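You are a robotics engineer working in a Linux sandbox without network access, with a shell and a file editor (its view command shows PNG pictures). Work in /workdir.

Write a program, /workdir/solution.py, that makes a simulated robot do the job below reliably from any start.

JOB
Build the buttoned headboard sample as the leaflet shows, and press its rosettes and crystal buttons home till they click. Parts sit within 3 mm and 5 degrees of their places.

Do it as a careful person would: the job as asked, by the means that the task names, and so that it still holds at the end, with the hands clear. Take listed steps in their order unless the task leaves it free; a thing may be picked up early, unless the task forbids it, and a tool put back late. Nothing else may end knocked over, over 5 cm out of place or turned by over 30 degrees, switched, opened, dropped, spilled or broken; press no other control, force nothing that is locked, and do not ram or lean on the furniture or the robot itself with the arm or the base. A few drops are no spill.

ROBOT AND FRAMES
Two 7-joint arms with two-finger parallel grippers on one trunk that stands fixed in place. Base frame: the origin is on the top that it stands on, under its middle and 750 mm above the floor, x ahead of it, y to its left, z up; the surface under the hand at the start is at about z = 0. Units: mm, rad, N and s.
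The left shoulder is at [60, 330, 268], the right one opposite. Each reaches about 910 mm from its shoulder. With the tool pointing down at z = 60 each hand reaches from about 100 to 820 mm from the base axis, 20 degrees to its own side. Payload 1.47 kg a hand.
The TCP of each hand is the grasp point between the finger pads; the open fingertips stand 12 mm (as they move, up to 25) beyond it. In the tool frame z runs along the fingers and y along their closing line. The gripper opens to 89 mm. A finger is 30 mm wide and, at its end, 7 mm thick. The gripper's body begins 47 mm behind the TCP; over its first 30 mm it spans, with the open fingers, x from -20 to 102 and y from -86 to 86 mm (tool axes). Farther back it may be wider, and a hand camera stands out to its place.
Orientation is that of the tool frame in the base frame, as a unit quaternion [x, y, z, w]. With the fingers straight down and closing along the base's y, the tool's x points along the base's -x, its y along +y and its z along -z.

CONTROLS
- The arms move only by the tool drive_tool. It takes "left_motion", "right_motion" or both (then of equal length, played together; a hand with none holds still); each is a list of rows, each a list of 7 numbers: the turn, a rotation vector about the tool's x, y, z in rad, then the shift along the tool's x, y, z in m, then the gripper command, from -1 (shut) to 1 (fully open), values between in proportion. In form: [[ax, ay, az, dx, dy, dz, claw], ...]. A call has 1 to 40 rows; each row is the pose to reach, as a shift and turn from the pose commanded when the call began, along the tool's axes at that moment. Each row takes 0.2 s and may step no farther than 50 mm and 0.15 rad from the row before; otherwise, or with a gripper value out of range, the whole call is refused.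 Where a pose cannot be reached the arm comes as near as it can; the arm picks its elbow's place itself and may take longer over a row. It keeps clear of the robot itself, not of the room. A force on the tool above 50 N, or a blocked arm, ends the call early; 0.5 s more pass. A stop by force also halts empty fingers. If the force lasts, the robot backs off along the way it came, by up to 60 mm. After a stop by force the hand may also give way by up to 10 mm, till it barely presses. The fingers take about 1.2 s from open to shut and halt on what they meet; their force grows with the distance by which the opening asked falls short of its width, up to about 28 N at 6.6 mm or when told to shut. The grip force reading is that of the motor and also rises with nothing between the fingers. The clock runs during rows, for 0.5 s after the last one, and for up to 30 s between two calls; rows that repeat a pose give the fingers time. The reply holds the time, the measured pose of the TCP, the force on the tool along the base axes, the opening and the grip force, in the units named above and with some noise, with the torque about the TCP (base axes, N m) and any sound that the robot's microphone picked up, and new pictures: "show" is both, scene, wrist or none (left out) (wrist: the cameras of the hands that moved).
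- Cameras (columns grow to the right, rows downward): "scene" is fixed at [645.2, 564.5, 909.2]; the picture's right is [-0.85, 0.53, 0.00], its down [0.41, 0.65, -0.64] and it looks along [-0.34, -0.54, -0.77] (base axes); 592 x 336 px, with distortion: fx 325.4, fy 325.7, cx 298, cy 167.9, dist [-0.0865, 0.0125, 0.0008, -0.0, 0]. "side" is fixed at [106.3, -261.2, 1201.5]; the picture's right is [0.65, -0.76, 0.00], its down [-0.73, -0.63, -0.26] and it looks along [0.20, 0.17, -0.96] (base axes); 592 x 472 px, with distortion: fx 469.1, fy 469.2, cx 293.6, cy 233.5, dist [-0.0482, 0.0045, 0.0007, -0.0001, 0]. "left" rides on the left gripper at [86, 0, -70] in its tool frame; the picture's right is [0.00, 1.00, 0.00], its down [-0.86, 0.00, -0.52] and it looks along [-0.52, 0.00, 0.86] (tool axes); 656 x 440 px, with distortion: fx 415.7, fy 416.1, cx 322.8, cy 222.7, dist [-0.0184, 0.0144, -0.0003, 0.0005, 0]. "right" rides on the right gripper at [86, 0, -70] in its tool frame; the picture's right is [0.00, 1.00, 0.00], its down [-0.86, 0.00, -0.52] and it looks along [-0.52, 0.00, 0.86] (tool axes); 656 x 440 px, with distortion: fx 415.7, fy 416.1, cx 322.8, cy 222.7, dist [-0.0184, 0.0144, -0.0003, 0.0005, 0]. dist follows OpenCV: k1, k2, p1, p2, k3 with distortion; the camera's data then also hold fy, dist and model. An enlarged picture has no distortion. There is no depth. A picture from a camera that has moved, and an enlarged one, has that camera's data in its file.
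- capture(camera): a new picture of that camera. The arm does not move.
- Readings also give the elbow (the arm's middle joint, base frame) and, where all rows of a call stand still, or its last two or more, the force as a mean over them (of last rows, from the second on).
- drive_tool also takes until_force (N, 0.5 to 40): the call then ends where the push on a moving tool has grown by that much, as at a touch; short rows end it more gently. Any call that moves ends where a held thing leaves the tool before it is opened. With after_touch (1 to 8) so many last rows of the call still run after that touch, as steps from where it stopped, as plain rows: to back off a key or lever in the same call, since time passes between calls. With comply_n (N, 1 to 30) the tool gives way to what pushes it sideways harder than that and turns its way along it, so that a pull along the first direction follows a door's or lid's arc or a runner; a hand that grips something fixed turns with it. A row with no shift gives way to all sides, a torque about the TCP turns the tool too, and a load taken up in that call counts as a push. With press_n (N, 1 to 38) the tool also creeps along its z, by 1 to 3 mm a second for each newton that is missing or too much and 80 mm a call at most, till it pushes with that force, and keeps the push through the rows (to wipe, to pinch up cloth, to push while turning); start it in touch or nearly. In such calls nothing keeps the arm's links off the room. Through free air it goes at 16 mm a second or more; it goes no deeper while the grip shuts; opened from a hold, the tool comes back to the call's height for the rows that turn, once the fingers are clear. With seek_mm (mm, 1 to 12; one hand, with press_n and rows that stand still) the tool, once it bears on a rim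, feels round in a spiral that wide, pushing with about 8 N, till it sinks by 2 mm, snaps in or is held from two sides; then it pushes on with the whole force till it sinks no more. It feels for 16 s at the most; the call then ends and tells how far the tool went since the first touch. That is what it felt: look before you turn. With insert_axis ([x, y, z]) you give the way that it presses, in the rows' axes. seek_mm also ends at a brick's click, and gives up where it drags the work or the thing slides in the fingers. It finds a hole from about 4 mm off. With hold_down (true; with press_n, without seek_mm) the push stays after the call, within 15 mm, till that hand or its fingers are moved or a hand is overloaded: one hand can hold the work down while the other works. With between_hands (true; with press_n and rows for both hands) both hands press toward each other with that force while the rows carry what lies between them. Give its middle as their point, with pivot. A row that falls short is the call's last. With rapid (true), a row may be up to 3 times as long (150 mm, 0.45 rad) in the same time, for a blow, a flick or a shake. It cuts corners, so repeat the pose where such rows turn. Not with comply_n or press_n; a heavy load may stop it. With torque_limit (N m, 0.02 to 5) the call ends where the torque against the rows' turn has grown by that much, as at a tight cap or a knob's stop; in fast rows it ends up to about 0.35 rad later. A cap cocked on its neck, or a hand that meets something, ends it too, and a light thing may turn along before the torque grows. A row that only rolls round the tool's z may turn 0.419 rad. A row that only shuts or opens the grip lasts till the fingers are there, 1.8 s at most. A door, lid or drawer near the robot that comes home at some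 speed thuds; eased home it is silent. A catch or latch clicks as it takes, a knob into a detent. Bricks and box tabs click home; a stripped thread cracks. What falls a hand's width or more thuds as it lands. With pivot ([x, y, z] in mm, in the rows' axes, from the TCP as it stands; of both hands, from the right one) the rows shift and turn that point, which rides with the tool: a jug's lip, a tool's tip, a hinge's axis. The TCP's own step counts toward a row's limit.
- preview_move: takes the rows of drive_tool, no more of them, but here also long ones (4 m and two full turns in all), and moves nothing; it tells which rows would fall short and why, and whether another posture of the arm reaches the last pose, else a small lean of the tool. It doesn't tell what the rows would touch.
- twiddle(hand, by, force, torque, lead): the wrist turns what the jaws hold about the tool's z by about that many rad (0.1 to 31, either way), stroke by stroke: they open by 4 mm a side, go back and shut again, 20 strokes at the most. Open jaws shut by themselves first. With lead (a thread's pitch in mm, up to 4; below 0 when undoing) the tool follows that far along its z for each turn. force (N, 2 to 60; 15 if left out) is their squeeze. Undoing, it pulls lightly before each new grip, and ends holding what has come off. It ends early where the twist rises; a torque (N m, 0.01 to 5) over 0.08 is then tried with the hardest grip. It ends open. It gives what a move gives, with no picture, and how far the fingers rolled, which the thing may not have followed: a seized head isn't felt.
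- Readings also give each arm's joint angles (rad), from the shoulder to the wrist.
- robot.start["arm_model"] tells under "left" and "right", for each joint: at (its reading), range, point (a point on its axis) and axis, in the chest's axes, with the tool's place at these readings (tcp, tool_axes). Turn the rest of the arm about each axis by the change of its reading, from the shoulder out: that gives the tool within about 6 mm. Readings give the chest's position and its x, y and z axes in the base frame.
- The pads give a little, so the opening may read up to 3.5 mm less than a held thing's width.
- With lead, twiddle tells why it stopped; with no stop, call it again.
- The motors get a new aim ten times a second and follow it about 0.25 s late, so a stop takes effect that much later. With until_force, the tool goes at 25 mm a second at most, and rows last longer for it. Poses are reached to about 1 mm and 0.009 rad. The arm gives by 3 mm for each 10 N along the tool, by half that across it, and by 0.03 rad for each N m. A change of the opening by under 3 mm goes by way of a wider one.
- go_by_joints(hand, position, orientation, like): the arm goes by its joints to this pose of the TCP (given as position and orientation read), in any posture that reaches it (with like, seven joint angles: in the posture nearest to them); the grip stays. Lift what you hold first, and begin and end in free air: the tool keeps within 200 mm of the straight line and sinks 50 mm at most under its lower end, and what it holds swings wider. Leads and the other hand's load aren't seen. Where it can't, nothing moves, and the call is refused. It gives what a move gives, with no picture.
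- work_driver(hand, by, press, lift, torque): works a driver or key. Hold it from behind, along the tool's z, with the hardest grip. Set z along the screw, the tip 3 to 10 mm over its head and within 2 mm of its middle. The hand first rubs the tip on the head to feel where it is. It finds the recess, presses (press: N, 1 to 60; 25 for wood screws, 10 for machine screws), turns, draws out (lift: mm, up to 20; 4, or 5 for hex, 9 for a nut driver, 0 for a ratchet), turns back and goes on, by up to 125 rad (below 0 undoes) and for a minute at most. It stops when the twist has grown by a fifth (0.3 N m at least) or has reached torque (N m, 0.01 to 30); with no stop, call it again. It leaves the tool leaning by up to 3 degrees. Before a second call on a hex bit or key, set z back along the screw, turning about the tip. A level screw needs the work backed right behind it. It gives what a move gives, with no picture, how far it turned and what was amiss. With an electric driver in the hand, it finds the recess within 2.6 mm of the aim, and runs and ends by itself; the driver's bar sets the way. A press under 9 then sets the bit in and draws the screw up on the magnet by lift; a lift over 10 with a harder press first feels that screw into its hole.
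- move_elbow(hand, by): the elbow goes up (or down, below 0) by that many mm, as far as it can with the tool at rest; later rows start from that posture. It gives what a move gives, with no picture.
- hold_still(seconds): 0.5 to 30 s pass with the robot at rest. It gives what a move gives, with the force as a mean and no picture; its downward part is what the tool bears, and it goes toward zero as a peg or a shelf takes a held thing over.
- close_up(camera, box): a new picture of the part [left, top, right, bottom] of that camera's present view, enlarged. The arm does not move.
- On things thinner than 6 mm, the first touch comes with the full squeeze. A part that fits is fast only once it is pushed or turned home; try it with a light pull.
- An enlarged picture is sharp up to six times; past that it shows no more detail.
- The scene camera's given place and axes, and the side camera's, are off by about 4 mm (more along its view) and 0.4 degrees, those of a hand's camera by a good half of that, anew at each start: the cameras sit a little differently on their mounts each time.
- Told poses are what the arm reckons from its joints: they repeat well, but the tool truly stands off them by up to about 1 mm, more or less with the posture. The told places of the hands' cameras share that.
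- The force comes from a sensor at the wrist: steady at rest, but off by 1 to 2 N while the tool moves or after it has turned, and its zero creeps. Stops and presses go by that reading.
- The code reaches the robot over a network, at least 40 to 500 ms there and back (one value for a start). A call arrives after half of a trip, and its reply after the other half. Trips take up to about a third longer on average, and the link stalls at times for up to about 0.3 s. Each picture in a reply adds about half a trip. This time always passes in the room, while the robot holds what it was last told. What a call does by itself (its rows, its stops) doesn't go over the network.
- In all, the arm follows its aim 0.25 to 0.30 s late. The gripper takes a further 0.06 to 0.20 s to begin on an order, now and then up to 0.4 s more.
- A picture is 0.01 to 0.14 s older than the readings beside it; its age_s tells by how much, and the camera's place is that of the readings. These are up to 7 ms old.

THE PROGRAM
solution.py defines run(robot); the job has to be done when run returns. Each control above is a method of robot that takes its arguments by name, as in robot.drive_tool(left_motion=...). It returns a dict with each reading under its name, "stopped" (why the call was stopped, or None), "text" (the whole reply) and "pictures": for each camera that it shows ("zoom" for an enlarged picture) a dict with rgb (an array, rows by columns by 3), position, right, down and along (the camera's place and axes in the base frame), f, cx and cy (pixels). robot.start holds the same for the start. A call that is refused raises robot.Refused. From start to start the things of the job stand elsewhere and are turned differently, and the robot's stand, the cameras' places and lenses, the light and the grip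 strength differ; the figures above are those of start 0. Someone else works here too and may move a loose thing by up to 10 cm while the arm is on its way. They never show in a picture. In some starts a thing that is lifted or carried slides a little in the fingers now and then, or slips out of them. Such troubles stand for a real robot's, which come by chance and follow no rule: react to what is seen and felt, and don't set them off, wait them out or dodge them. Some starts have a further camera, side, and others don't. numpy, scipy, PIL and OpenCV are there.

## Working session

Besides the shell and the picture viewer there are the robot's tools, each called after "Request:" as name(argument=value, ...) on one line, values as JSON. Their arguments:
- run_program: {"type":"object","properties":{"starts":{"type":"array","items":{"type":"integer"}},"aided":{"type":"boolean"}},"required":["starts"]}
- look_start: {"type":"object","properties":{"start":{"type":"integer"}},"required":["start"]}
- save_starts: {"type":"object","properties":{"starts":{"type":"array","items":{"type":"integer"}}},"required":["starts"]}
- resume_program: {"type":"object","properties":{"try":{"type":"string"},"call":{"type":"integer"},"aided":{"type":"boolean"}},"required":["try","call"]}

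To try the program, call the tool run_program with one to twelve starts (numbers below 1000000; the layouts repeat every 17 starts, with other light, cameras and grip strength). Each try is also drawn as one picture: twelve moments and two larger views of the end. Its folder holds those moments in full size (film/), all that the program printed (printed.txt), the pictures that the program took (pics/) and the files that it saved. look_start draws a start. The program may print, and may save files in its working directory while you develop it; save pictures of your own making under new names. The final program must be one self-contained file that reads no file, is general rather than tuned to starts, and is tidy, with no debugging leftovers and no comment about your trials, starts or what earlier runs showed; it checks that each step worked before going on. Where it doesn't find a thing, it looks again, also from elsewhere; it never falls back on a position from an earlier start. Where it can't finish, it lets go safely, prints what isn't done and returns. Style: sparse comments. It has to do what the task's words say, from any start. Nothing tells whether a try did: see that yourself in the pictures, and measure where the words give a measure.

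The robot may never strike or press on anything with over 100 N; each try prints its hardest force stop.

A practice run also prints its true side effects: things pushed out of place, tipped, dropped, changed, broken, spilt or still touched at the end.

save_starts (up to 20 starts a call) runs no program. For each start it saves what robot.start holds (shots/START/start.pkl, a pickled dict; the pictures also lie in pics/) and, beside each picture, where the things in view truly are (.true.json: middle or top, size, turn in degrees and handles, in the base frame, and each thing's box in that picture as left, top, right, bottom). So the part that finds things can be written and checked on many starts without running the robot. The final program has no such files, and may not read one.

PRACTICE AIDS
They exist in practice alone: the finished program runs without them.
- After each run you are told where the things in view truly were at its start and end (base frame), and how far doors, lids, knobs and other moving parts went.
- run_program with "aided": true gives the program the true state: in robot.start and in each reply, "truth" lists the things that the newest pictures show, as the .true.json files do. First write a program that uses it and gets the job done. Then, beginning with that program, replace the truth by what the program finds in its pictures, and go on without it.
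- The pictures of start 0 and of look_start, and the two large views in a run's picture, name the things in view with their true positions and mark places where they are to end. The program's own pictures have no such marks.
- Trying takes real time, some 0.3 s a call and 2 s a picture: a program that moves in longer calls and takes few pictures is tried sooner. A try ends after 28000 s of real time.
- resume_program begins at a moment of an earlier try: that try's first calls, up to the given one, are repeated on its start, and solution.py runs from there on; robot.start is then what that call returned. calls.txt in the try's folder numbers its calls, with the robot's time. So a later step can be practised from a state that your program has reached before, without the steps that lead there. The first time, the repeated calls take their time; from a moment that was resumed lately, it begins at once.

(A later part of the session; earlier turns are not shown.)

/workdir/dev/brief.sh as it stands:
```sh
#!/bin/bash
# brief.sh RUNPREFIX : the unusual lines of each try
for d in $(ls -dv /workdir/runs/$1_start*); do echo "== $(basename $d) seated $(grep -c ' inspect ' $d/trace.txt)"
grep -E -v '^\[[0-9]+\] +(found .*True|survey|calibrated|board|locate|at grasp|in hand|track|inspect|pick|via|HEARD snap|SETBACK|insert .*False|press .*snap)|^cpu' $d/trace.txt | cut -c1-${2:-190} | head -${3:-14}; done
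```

```bash
cd /workdir; dev/brief.sh 016 150 60
```

```text
== 016_start0 seated 20
[148] insert rail off [-0.2 -0.1] height 10.7 release -1.0 True
[150]    push [-0.3  0.3  1.4] [120. -20. 120.]
[155] insert rail off [-0.7  0.1] height 11.6 release -1.0 True
[157]    push [-0.3 -0.1  0.7] [-130.  -70.  -50.]
[158] insert rail off [-1.   0.1] height 11.6 release -1.0 True
[160]    push [-1.2 -0.1  2.1] [  0. -50. 230.]
[162] insert rail off [-1.6 -0.1] height 10.2 release -1.0 True
[164]    push [0.7 0.9 1. ] [-40. -60.  30.]
rosette: the rosette isn't where it was
[244]   found rosette [613.2 542.3   9. ] 0.24 0.0 False
[244]   found rosette [535.7 542.7   9. ] 0.23 0.0 False
[244]   found rosette [425.4 541.4   9. ] 0.2 0.0 False
[244]   found rosette [327.1 542.7   9. ] 0.15 0.0 False
[244]   found rosette [292.4 543.    9. ] 0.13 0.0 False
[264] insert rosette off [-0.  -0.8] height 8.7 release 2.5 True
[266]    push [-0.2  0.2  0.5] [-50.  30.   0.]
[271] insert rosette off [ 1.  -1.9] height 9.5 release 2.5 True
[273]    push [-0.7  0.9  1.2] [-40.  20.   0.]
[309] press height 25.7 [-0.2  0.2  0.3] []
[354] insert pink pad off [0.3 0.2] height 17.9 release 10.3 True
[356]    push [-0.1 -0.3 -0.1] [-20.   0. -10.]
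[386] insert pink pad off [ 0.4 -0.3] height 19.1 release 10.5 True
[388]    push [ 0.  -0.2 -0.1] [ 0. 40.  0.]
[522] insert button off [-0.2 -0. ] height 9.5 release 5.7 True
[524]    push [0.  0.2 2.4] [ 50.   0. -10.]
[529] insert button off [-1.3  0.8] height 9.3 release 5.7 True
[531]    push [ 0.5 -1.2  2.9] [ 20. -70. -10.]
[536] insert button off [-1.2 -0.1] height 9.3 release 5.7 True
[538]    push [-0.1  0.4  2.4] [  0. -10.   0.]
[598] insert button off [-0.1  0.4] height 9.3 release 2.8 True
[600]    push [-1.8  1.5  2.6] [-30. -60. -10.]
[683] refused [ 192.1 -277.1  166.1] [ 1.2 -0.7 -0.5  2.7  2.8 -1.  -1.9] [ 439.6 -168.3  160. ] [-0.1  0.4  0.7  1.8  2.8 -1.   0.4]
== 016_start1 seated 19
[94] insert stile off [-0.2 -0.3] height -0.2 release -1.0 True
[144] insert rail off [-0.2  0.2] height -0.2 release -1.0 True
[170] insert rail off [ 0.5 -0.2] height 9.0 release -1.0 True
[172]    push [-1.8 -1.5  2.9] [-50.  50. -90.]
[176] insert rail off [ 0.5 -0.5] height 4.2 release -1.0 True
[178]    push [-1.8  1.   1.6] [ 140.    0. -140.]
[316] insert pink pad off [-0.   0.3] height 17.7 release 7.8 True
[318]    push [ 0.  -0.2 -0.4] [-20.  30.  10.]
[347] insert pink pad off [ 0.  -0.7] height 18.0 release 6.8 True
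[349]    push [-1.5  0.2  2.5] [ 30. -50.   0.]
[354] insert pink pad off [-0.5 -0.8] height 17.4 release 6.8 True
[356]    push [-0.3  0.2  0.2] [10. 50.  0.]
[385] insert teal pad off [-0.2  0.2] height 16.8 release 15.3 True
[432] insert button off [-0.1  0.2] height 8.5 release 2.7 True
[434]    push [-0.4  0.6  2.4] [-20. -60.  10.]
[459] insert button off [-0.4 -0.8] height 6.3 release 2.5 True
[461]    push [-1.8  0.6  0.6] [-100.   70.  -10.]
[494] insert button off [-0.5 -0.3] height 9.3 release 2.5 True
[496]    push [-2.4  0.2  1.9] [-30.  50.   0.]
[525] insert button off [ 0.3 -0.4] height 9.5 release 5.8 True
[527]    push [ 0.  -1.7  2.8] [-30.  30.   0.]
[532] insert button off [ 0.2 -1. ] height 9.4 release 5.8 True
[534]    push [-0.3  0.4  2.4] [40. 10.  0.]
[539] insert button off [-1.8  0.8] height 9.2 release 5.8 True
[541]    push [-0.3  0.7  2.6] [  20. -120.    0.]
[546] insert button off [-1.2  1.3] height 9.4 release 5.8 True
[548]    push [-0.4  0.4  2.6] [ 90. -10.   0.]
[579] insert button off [0.3 0. ] height 9.2 release 3.1 True
[581]    push [-0.4  0.7  0.4] [10. 40.  0.]
button: the button isn't where it was
button: the button isn't where it was
[646] insert button off [ 0.9 -0.3] height 10.0 release 4.1 True
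[648]    push [2.2 0.1 1.6] [ 80. -40. -10.]
[692] refused [511.9 -87.8 167. ] [0.5 0.2 0.  2.  0.  1.  2.5] [145.9 194.  160. ] [ 1.4  0.3  0.   1.9 -0.   1.  -1.7]
[693] refused [363.2  94.7 240.4] [ 0.9  0.2  0.   1.8 -0.   1.2  0.4] [145.9 194.  160. ] [ 1.4  0.3  0.   1.9 -0.   1.  -1.7]
button: no free way
[693] refused [363.2  94.7 240.4] [ 0.9  0.2  0.   1.8 -0.   1.2  0.4] [145.9 194.  160. ] [ 1.4  0.3  0.   1.9 -0.   1.  -2.3]
[694] refused [261.3 158.2 239.9] [ 1.1  0.2  0.   1.8 -0.   1.2 -0.9] [145.9 194.  160. ] [ 1.4  0.3  0.   1.9 -0.   1.  -2.3]
button: no free way
[694] refused [261.3 158.2 239.9] [ 1.1  0.2  0.   1.8 -0.   1.2 -0.9] [145.9 194.  160. ] [ 1.2  0.3  0.3  1.9 -0.1  1.  -2.7]
[694] refused [261.3 158.2 239.9] [ 1.1  0.2  0.   1.8 -0.   1.2 -0.9] [206.8 180.5 240. ] [ 1.1  0.2  0.2  1.8 -0.   1.2 -1.8]
[695] refused [296.6 180.6 239.8] [ 1.   0.3  0.1  1.6 -0.1  1.2 -2. ] [145.9 194.  160. ] [ 1.2  0.3  0.3  1.9 -0.1  1.  -2.7]
button: no free way
[695] refused [296.6 180.6 239.8] [ 1.   0.3  0.1  1.6 -0.1  1.2 -2. ] [145.9 194.  160. ] [ 1.4  0.3  0.   1.9 -0.   1.   2.7]
[696] refused [220.3 195.7 240. ] [ 1.2  0.3  0.1  1.7 -0.   1.2  0.4] [145.9 194.  160. ] [ 1.4  0.3  0.   1.9 -0.   1.   2.7]
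button: no free way
[696] refused [220.3 195.7 240. ] [ 1.2  0.3  0.1  1.7 -0.   1.2  0.4] [145.9 194.  160. ] [ 1.4  0.3  0.   1.9 -0.   1.   2.2]
[696] refused [220.3 195.7 240. ] [ 1.2  0.3  0.1  1.7 -0.   1.2  0.4] [182.6 198.3 240. ] [ 1.4  0.2 -0.1  1.7  0.   1.2  1.3]
[697] refused [272.5 198.3 239.8] [ 1.2  0.3 -0.   1.6  0.   1.2  1.1] [145.9 194.  160. ] [ 1.4  0.3  0.   1.9 -0.   1.   2.2]
button: no free way
[697] refused [272.5 198.3 239.8] [ 1.2  0.3 -0.   1.6  0.   1.2  1.1] [145.9 194.  160. ] [ 1.4  0.3  0.   1.9 -0.   1.   1.7]
[697] refused [272.5 198.3 239.8] [ 1.2  0.3 -0.   1.6  0.   1.2  1.1] [209.6 202.6 240. ] [ 1.2  0.3  0.1  1.7 -0.   1.2  1.4]
[698] refused [299.6 203.1 240.2] [ 1.1  0.4  0.1  1.5 -0.   1.3  1.3] [145.9 194.  160. ] [ 1.4  0.3  0.   1.9 -0.   1.   1.7]
button: no free way
not done: button
== 016_start4 seated 1
[74]   found rosette [347.9 643.6   9. ] 0.28 0.0 False
[74]   found rosette [301.6 643.6   9. ] 0.26 0.0 False
[74]   found rosette [264.2 643.    9. ] 0.24 0.0 False
[74]   found button [ 823.2 -139.3   14.2] 0.27 0.0 False
[74]   found button [ 789.7 -157.    14.2] 0.24 0.0 False
[120] insert stile off [-0.3  0.1] height 25.9 release -1.0 True
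[122]    push [-0.2  0.2  0.1] [ 50.  30. -10.]
[127] insert stile off [ 5.6 -2.2] height 28.7 release -1.0 True
[129]    push [ 0.7 -0.1  2.4] [-10.   0.  10.]
[134] insert stile off [ 7.1 -2.1] height 28.4 release -1.0 True
[136]    push [-0.5 -0.1  2.9] [-20. -40.   0.]
[141] insert stile off [-2.3  0.8] height 28.4 release -1.0 True
[143]    push [-1.3  0.2  2.3] [ 30. -60. -20.]
[148] insert stile off [-3.2  1.5] height 28.4 release -1.0 True
[150]    push [-0.6  0.2  3.3] [ 10. -10.   0.]
[155] insert stile off [ 5.1 -0.6] height 28.3 release -1.0 True
[157]    push [-0.3  0.   2.9] [ 40.  20. -10.]
[162] insert stile off [-5.2  0.3] height 28.5 release -1.0 True
[164]    push [-0.4 -0.4  2.8] [-30. -30. -10.]
[169] insert stile off [ 8.1 -0.9] height 28.3 release -1.0 True
[171]    push [-1.  -0.3  2.5] [ 10. -30.  10.]
[176] insert stile off [ 7.5 -0.5] height 28.1 release -1.0 True
[178]    push [0.  0.3 2.1] [-50. -10. -10.]
[183] insert stile off [-7.5  1.5] height 28.2 release -1.0 True
[185]    push [-0.4 -0.3  2.4] [-10. -50. -10.]
stile: the stile won't go in
not done: stile
```

View /workdir/runs/016_start0/film.png

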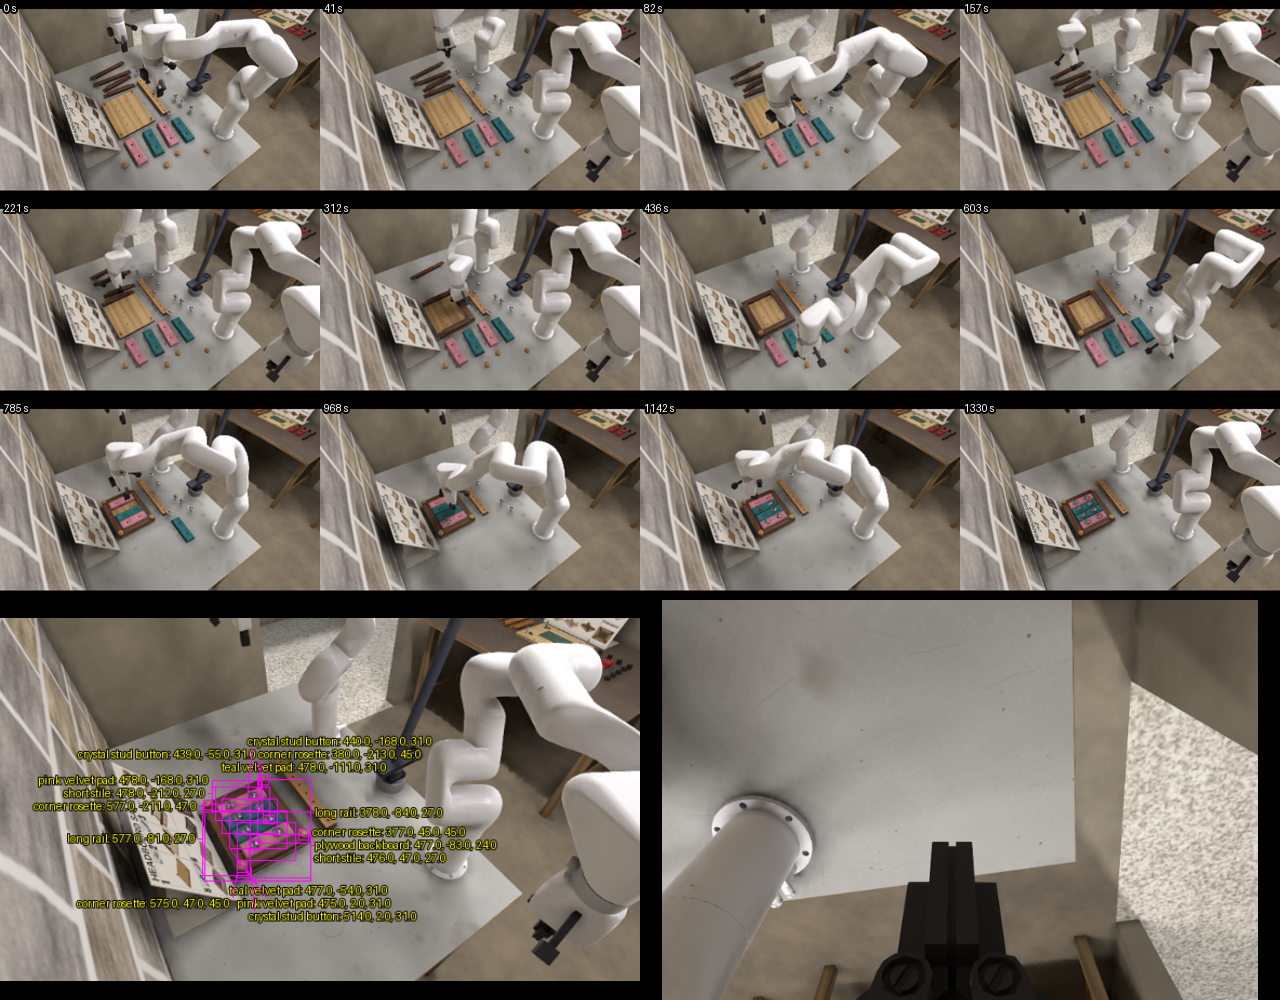

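```bash
cd /workdir && ls -l --time-style=full-iso runs/016_start*/{solution.py,log.pkl} | awk '{print $5,$7,$9}'; grep -h cpu runs/016_start*/trace.txt; grep -E 'button|pad|track' runs/016_start1/trace.txt | grep -v -E 'refused|free way|insert' | cut -c1-130 | sed -n '19,200p' | grep -v 'at grasp' | head -90
```

```text
13125939 08:52:36.733328750 runs/016_start0/log.pkl
67621 08:36:53.758825321 runs/016_start0/solution.py
12904983 08:53:56.309325177 runs/016_start1/log.pkl
67621 08:36:53.242107248 runs/016_start1/solution.py
5530489 08:40:56.997360175 runs/016_start4/log.pkl
67621 08:36:53.564043766 runs/016_start4/solution.py
cpu 93
cpu 80
cpu 31
[302] locate pink pad [350.5 255.5  12.5] moved [ 0.3 -0.6  0. ] share 0.55 alike 1.00 n 184
[310] in hand pink pad [ 1.3 -0.1  1.3] turn [-3.2  2.4 -1. ] share 0.93 n 133
[310] track [ 0.1 -0.3  0. ] [ 7.8 -1.8  3.1] share 0.87 n 180
[327] track [0.  0.1 0.5] [ 6.6  1.  -0.7] share 0.83 n 454
[327] inspect pink pad [-0.8  0.5  0.2] [ 0.6 12.5 -4.6] share 0.91 n 117 []
[328] pick left pink pad [562.7 298.5  12.5] cost 0.0 tilt 0.00 72 [ 0.   0.2  0.   2.  -0.   0.9  1.8]
[331] locate pink pad [562.5 298.4  12.5] moved [-0.3 -0.1  0. ] share 0.88 alike 1.00 n 178
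[334] locate pink pad [562.6 297.5  12.5] moved [ 0.1 -0.9 -0. ] share 0.62 alike 1.00 n 184
[341] in hand pink pad [ 1.  -0.1  2.2] turn [-0.9  0.1 -1. ] share 0.92 n 136
[341] track [-0.1 -0.1  0. ] [-3.1 -4.2  1.5] share 0.88 n 221
[365] track [-0.  -0.2  0. ] [-5.1 -3.5 -3.7] share 0.81 n 441
[365] inspect pink pad [-0.7 -0.   0.5] [ 1.6 15.6  2.9] share 0.88 n 117 []
[366] pick left teal pad [291.5 509.6  12.5] cost 0.0 tilt 0.00 72 [-0.7 -0.5  0.   2.7  0.   0.9  2. ]
[369] locate teal pad [292.  508.9  12.5] moved [ 0.5 -0.7  0. ] share 0.90 alike 1.00 n 177
[372] locate teal pad [292.3 508.8  12.5] moved [ 0.3 -0.1 -0. ] share 0.67 alike 1.00 n 184
[379] in hand teal pad [ 1.  -0.1 -1.6] turn [-3.2 -2.3  0.8] share 0.92 n 131
[379] track [-0.   0.3  0.9] [-1.   0.3 -0.7] share 0.76 n 534
[389] track [-0.   0.   1.2] [-4.1  6.   0.7] share 0.73 n 634
[389] inspect teal pad [ 0.7  0.9 -0.3] [ 7.9  6.7 -0.2] share 0.89 n 118 []
[390] pick right teal pad [264.1 335.4  12.5] cost 2.4 tilt 0.00 72 [ 1.3  1.  -0.   0.8  0.   1.4 -0.4]
[394] locate teal pad [263.9 334.9  12.5] moved [-0.2 -0.6  0. ] share 0.87 alike 1.00 n 178
[397] locate teal pad [263.8 333.9  12.5] moved [-0.2 -0.9  0. ] share 0.68 alike 1.00 n 185
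[404] in hand teal pad [ 1.  -0.2 -1.3] turn [-3.7  5.1  2.5] share 0.80 n 127
[404] track [-0.5 -0.1  0.8] [ 1.2  1.3 -4.1] share 0.61 n 531
[411] track [ 0.  -0.3  0.7] [2.6 3.5 0. ] share 0.66 n 646
[411] inspect teal pad [-0.3  0.4  0.5] [-3.3 10.   2.8] share 0.80 n 64 []
[412] pick left button [ 223.  -170.6   40.2] cost 0.9 tilt 0.00 46 [ 1.3  0.3  0.   1.9 -0.   1.  -1.9]
[416] locate button [ 225.4 -171.3   36.1] moved [ 2.4 -0.7 -4.2] share 0.61 alike 0.98 n 191
[419] locate button [ 224.1 -170.9   40.2] moved [-1.3  0.4  4.1] share 0.70 alike 0.94 n 249
[427] in hand button [ 0.  -0.1  0.2] turn [ -2.6 -19.5  -0. ] share 0.80 n 199
[427] track [ 0.7 -0.2  1.3] [-3.  -6.2  6.9] share 0.78 n 585
[439] track [0.1 0.1 1.2] [-2.5 -5.   0.7] share 0.74 n 669
[439] inspect button [-0.2  0.2  0.5] [ 1.6 -7.5 -0. ] share 0.79 n 194 []
[444] pick left button [187.1 132.9  40.2] cost 0.8 tilt 0.00 46 [ 1.  -0.8  0.   2.9  0.   1.1 -2.1]
[447] locate button [185.8 133.2  39.7] moved [-1.3  0.3 -0.6] share 0.64 alike 1.00 n 194
[450] locate button [185.8 132.8  39.9] moved [-0.  -0.4  0.3] share 0.61 alike 0.97 n 244
[457] in hand button [ 0.  -0.1  1.3] turn [  7.2 -25.1  -0.1] share 0.81 n 197
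[457] track [0.3 0.5 0.4] [ 4.1 -2.3 -0.9] share 0.71 n 714
[470] track [0.1 0.  0.6] [ 5.4 -3.1 -0.2] share 0.75 n 683
[470] inspect button [-0.7  0.5 -0.3] [-12.2   3.7  -0.1] share 0.64 n 193 []
[475] pick left button [265.2  81.7  40.2] cost 0.0 tilt 0.00 46 [ 0.9 -0.4 -0.   2.7 -0.   0.9 -2.3]
[478] locate button [264.1  81.1  40.7] moved [-1.1 -0.6  0.4] share 0.66 alike 1.00 n 194
[481] locate button [263.9  81.1  40.3] moved [-0.2  0.  -0.4] share 0.68 alike 0.92 n 239
[488] in hand button [-0.  -0.2  0.9] turn [  3.1 -14.1   0. ] share 0.75 n 193
[488] track [-0.1  0.   0.5] [ 3.4 -2.  -0.4] share 0.69 n 828
[503] track [ 0.2 -0.3  0.6] [ 4.7 -0.3 -1.7] share 0.72 n 868
[503] inspect button [-0.2  0.4  1.5] [ 1.3 -6.6 -0. ] share 0.74 n 194 []
[508] pick left button [173.5   2.1  40.2] cost 0.0 tilt 0.00 46 [ 1.3 -0.3 -0.1  2.6 -0.   0.9  0.5]
[511] locate button [171.4   3.3  35.8] moved [-2.1  1.2 -4.4] share 0.66 alike 1.00 n 191
[514] locate button [170.6   4.   36.4] moved [-0.8  0.7  0.6] share 0.71 alike 0.95 n 245
[521] in hand button [ 0.  -0.1 -0.8] turn [-30.5 -42.   -0.1] share 0.68 n 194
[521] track [-0.1  0.2  0.1] [ 2.7 -5.   1.3] share 0.64 n 1139
[557] track [-0.8 -0.1  0.3] [ 4.9 -2.2 -0.4] share 0.65 n 1303
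[557] inspect button [0.3 0.  1.2] [5.9 1.1 0. ] share 0.62 n 194 []
[562] pick left button [174.1 -80.7  40.2] cost 0.0 tilt 0.00 46 [ 1.5 -0.1 -0.2  2.3 -0.   0.9 -1.8]
[565] locate button [174.  -81.9  38. ] moved [-0.  -1.2 -2.3] share 0.62 alike 0.99 n 193
[568] locate button [173.  -81.8  40.1] moved [-1.   0.1  2.1] share 0.57 alike 0.97 n 248
[576] in hand button [-0.  -0.2  1.2] turn [ -5.5 -14.7  -0. ] share 0.70 n 194
[576] track [ 0.5 -0.2  0.3] [ 0.9 -4.6  1.6] share 0.62 n 1203
[587] track [-0.2  0.1  0.3] [ 1.8 -2.9 -0.1] share 0.64 n 1335
[587] inspect button [0.4 0.2 1.4] [-0.7 -6.3  0. ] share 0.62 n 194 []
[592] pick left button [227.3 -11.2  40.2] cost 0.0 tilt 0.00 46 [ 1.  -0.2  0.1  2.5  0.   0.9 -2. ]
[595] locate button [229.1 -12.2  34.4] moved [ 1.8 -1.  -5.9] share 0.59 alike 0.95 n 191
[598] locate button [229.1 -12.2  34.4] moved [0. 0. 0.] share 0.00 alike 0.86 n 0
button: the button isn't where it was
[612]   found button [226.  -11.6  40.2] 0.62 0.0 True
[612] pick right button [226.  -11.6  40.2] cost 0.0 tilt 0.00 46 [ 1.1 -0.3 -0.   2.5 -0.   0.9 -2. ]
[615] locate button [228.3 -12.4  34.3] moved [ 2.3 -0.9 -6. ] share 0.54 alike 0.94 n 191
[618] locate button [228.3 -12.4  34.3] moved [0. 0. 0.] share 0.00 alike 0.76 n 0
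button: the button isn't where it was
[630]   found button [226.  -11.8  40.2] 0.56 0.0 True
[630] pick right button [226.  -11.8  40.2] cost 0.0 tilt 0.00 46 [ 1.1 -0.3 -0.   2.5 -0.   0.9 -2.6]
[633] locate button [227.3 -11.1  35.5] moved [ 1.2  0.6 -4.7] share 0.53 alike 0.92 n 191
[636] locate button [226.1 -12.6  40.3] moved [-1.1 -1.5  4.8] share 0.65 alike 0.93 n 253
[644] in hand button [-0.  -0.1 -0.5] turn [ 7.5  6.  -0. ] share 0.75 n 199
[644] track [-1.5 -0.2  0.2] [-0.9  3.9 -4.4] share 0.65 n 1050
[657] track [ 0.2 -0.1  0.1] [-0.8  5.2 -0.7] share 0.66 n 1261
[657] inspect button [ 0.4 -0.3  2.9] [ 4.  -8.3  0. ] share 0.74 n 194 []
[662] pick right button [ 230.3 -265.1   40.2] cost 1.6 tilt 0.15 46 [ 0.3 -0.9  0.   2.9  0.1  1.3  0.3]
[665] locate button [ 232.1 -265.2   42. ] moved [ 1.8 -0.1  1.8] share 0.77 alike 0.99 n 205
[668] locate button [ 231.3 -265.7   40.2] moved [-0.7 -0.5 -1.8] share 0.72 alike 0.91 n 256
[677] in hand button [ 0.1 -0.3  0.5] turn [  9.3 -18.1  -1.4] share 0.70 n 206
[677] track [0.3 0.2 0.3] [ 0.2 -2.2  1.8] share 0.61 n 1477
[687] track [ 0.1 -0.   0.5] [ 0.6 -2.3 -0.2] share 0.60 n 1603
[687] inspect button [ 0.1  0.3 -0. ] [ 3.7 -3.3  0. ] share 0.59 n 195 []
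[692] pick right button [145.9 194.   40.2] cost 2.3 tilt 0.00 46 [ 1.4  0.3  0.   1.9 -0.   1.  -1.7]
[693] pick right button [145.9 194.   40.2] cost 2.3 tilt 0.00 46 [ 1.4  0.3  0.   1.9 -0.   1.  -2.3]
[694] pick right button [145.9 194.   40.2] cost 2.4 tilt 0.00 46 [ 1.2  0.3  0.3  1.9 -0.1  1.  -2.7]
[695] pick right button [145.9 194.   40.2] cost 2.4 tilt 0.00 46 [ 1.4  0.3  0.   1.9 -0.   1.   2.7]
[696] pick right button [145.9 194.   40.2] cost 2.4 tilt 0.00 46 [ 1.4  0.3  0.   1.9 -0.   1.   2.2]
```

```bash
cd /workdir; ls; ls dev dev/src; wc -l dev/src/*
```

```text
dev
pics
runs
shots
solution.py
start0
dev:
a.png
a.txt
b.png
b.txt
base.py
brief.sh
build.sh
cam.py
collect.py
cover.py
cover2.py
data.py
debug.py
ed.py
found0.pkl
found1.pkl
found2.pkl
found3.pkl
found4.pkl
found5.pkl
found6.pkl
found7.pkl
found8.pkl
geo.py
geo2.py
geo3.py
he0.npy
head.py
kin.py
kin0.py
lg.py
m.png
m2.png
mont.py
scenes0.png
scenes1.png
shapefit.py
sol.py
src
summ.py
t1.py
t10.py
t11.py
t12.py
t2.py
t3.py
t4.py
t5.py
t6.py
t7.py
t8.py
t9.py
x_flip.py
x_near.py
x_seek.py

dev/src:
a_geometry.py
b_parts.py
c_hand_shape.py
d_view.py
e_fit.py
f_find.py
g_arm.py
h_plan.py
i_hand.py
j_job.py
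   99 dev/src/a_geometry.py
   84 dev/src/b_parts.py
   56 dev/src/c_hand_shape.py
   65 dev/src/d_view.py
  115 dev/src/e_fit.py
  174 dev/src/f_find.py
   69 dev/src/g_arm.py
  129 dev/src/h_plan.py
  137 dev/src/i_hand.py
  439 dev/src/j_job.py
 1367 total
```

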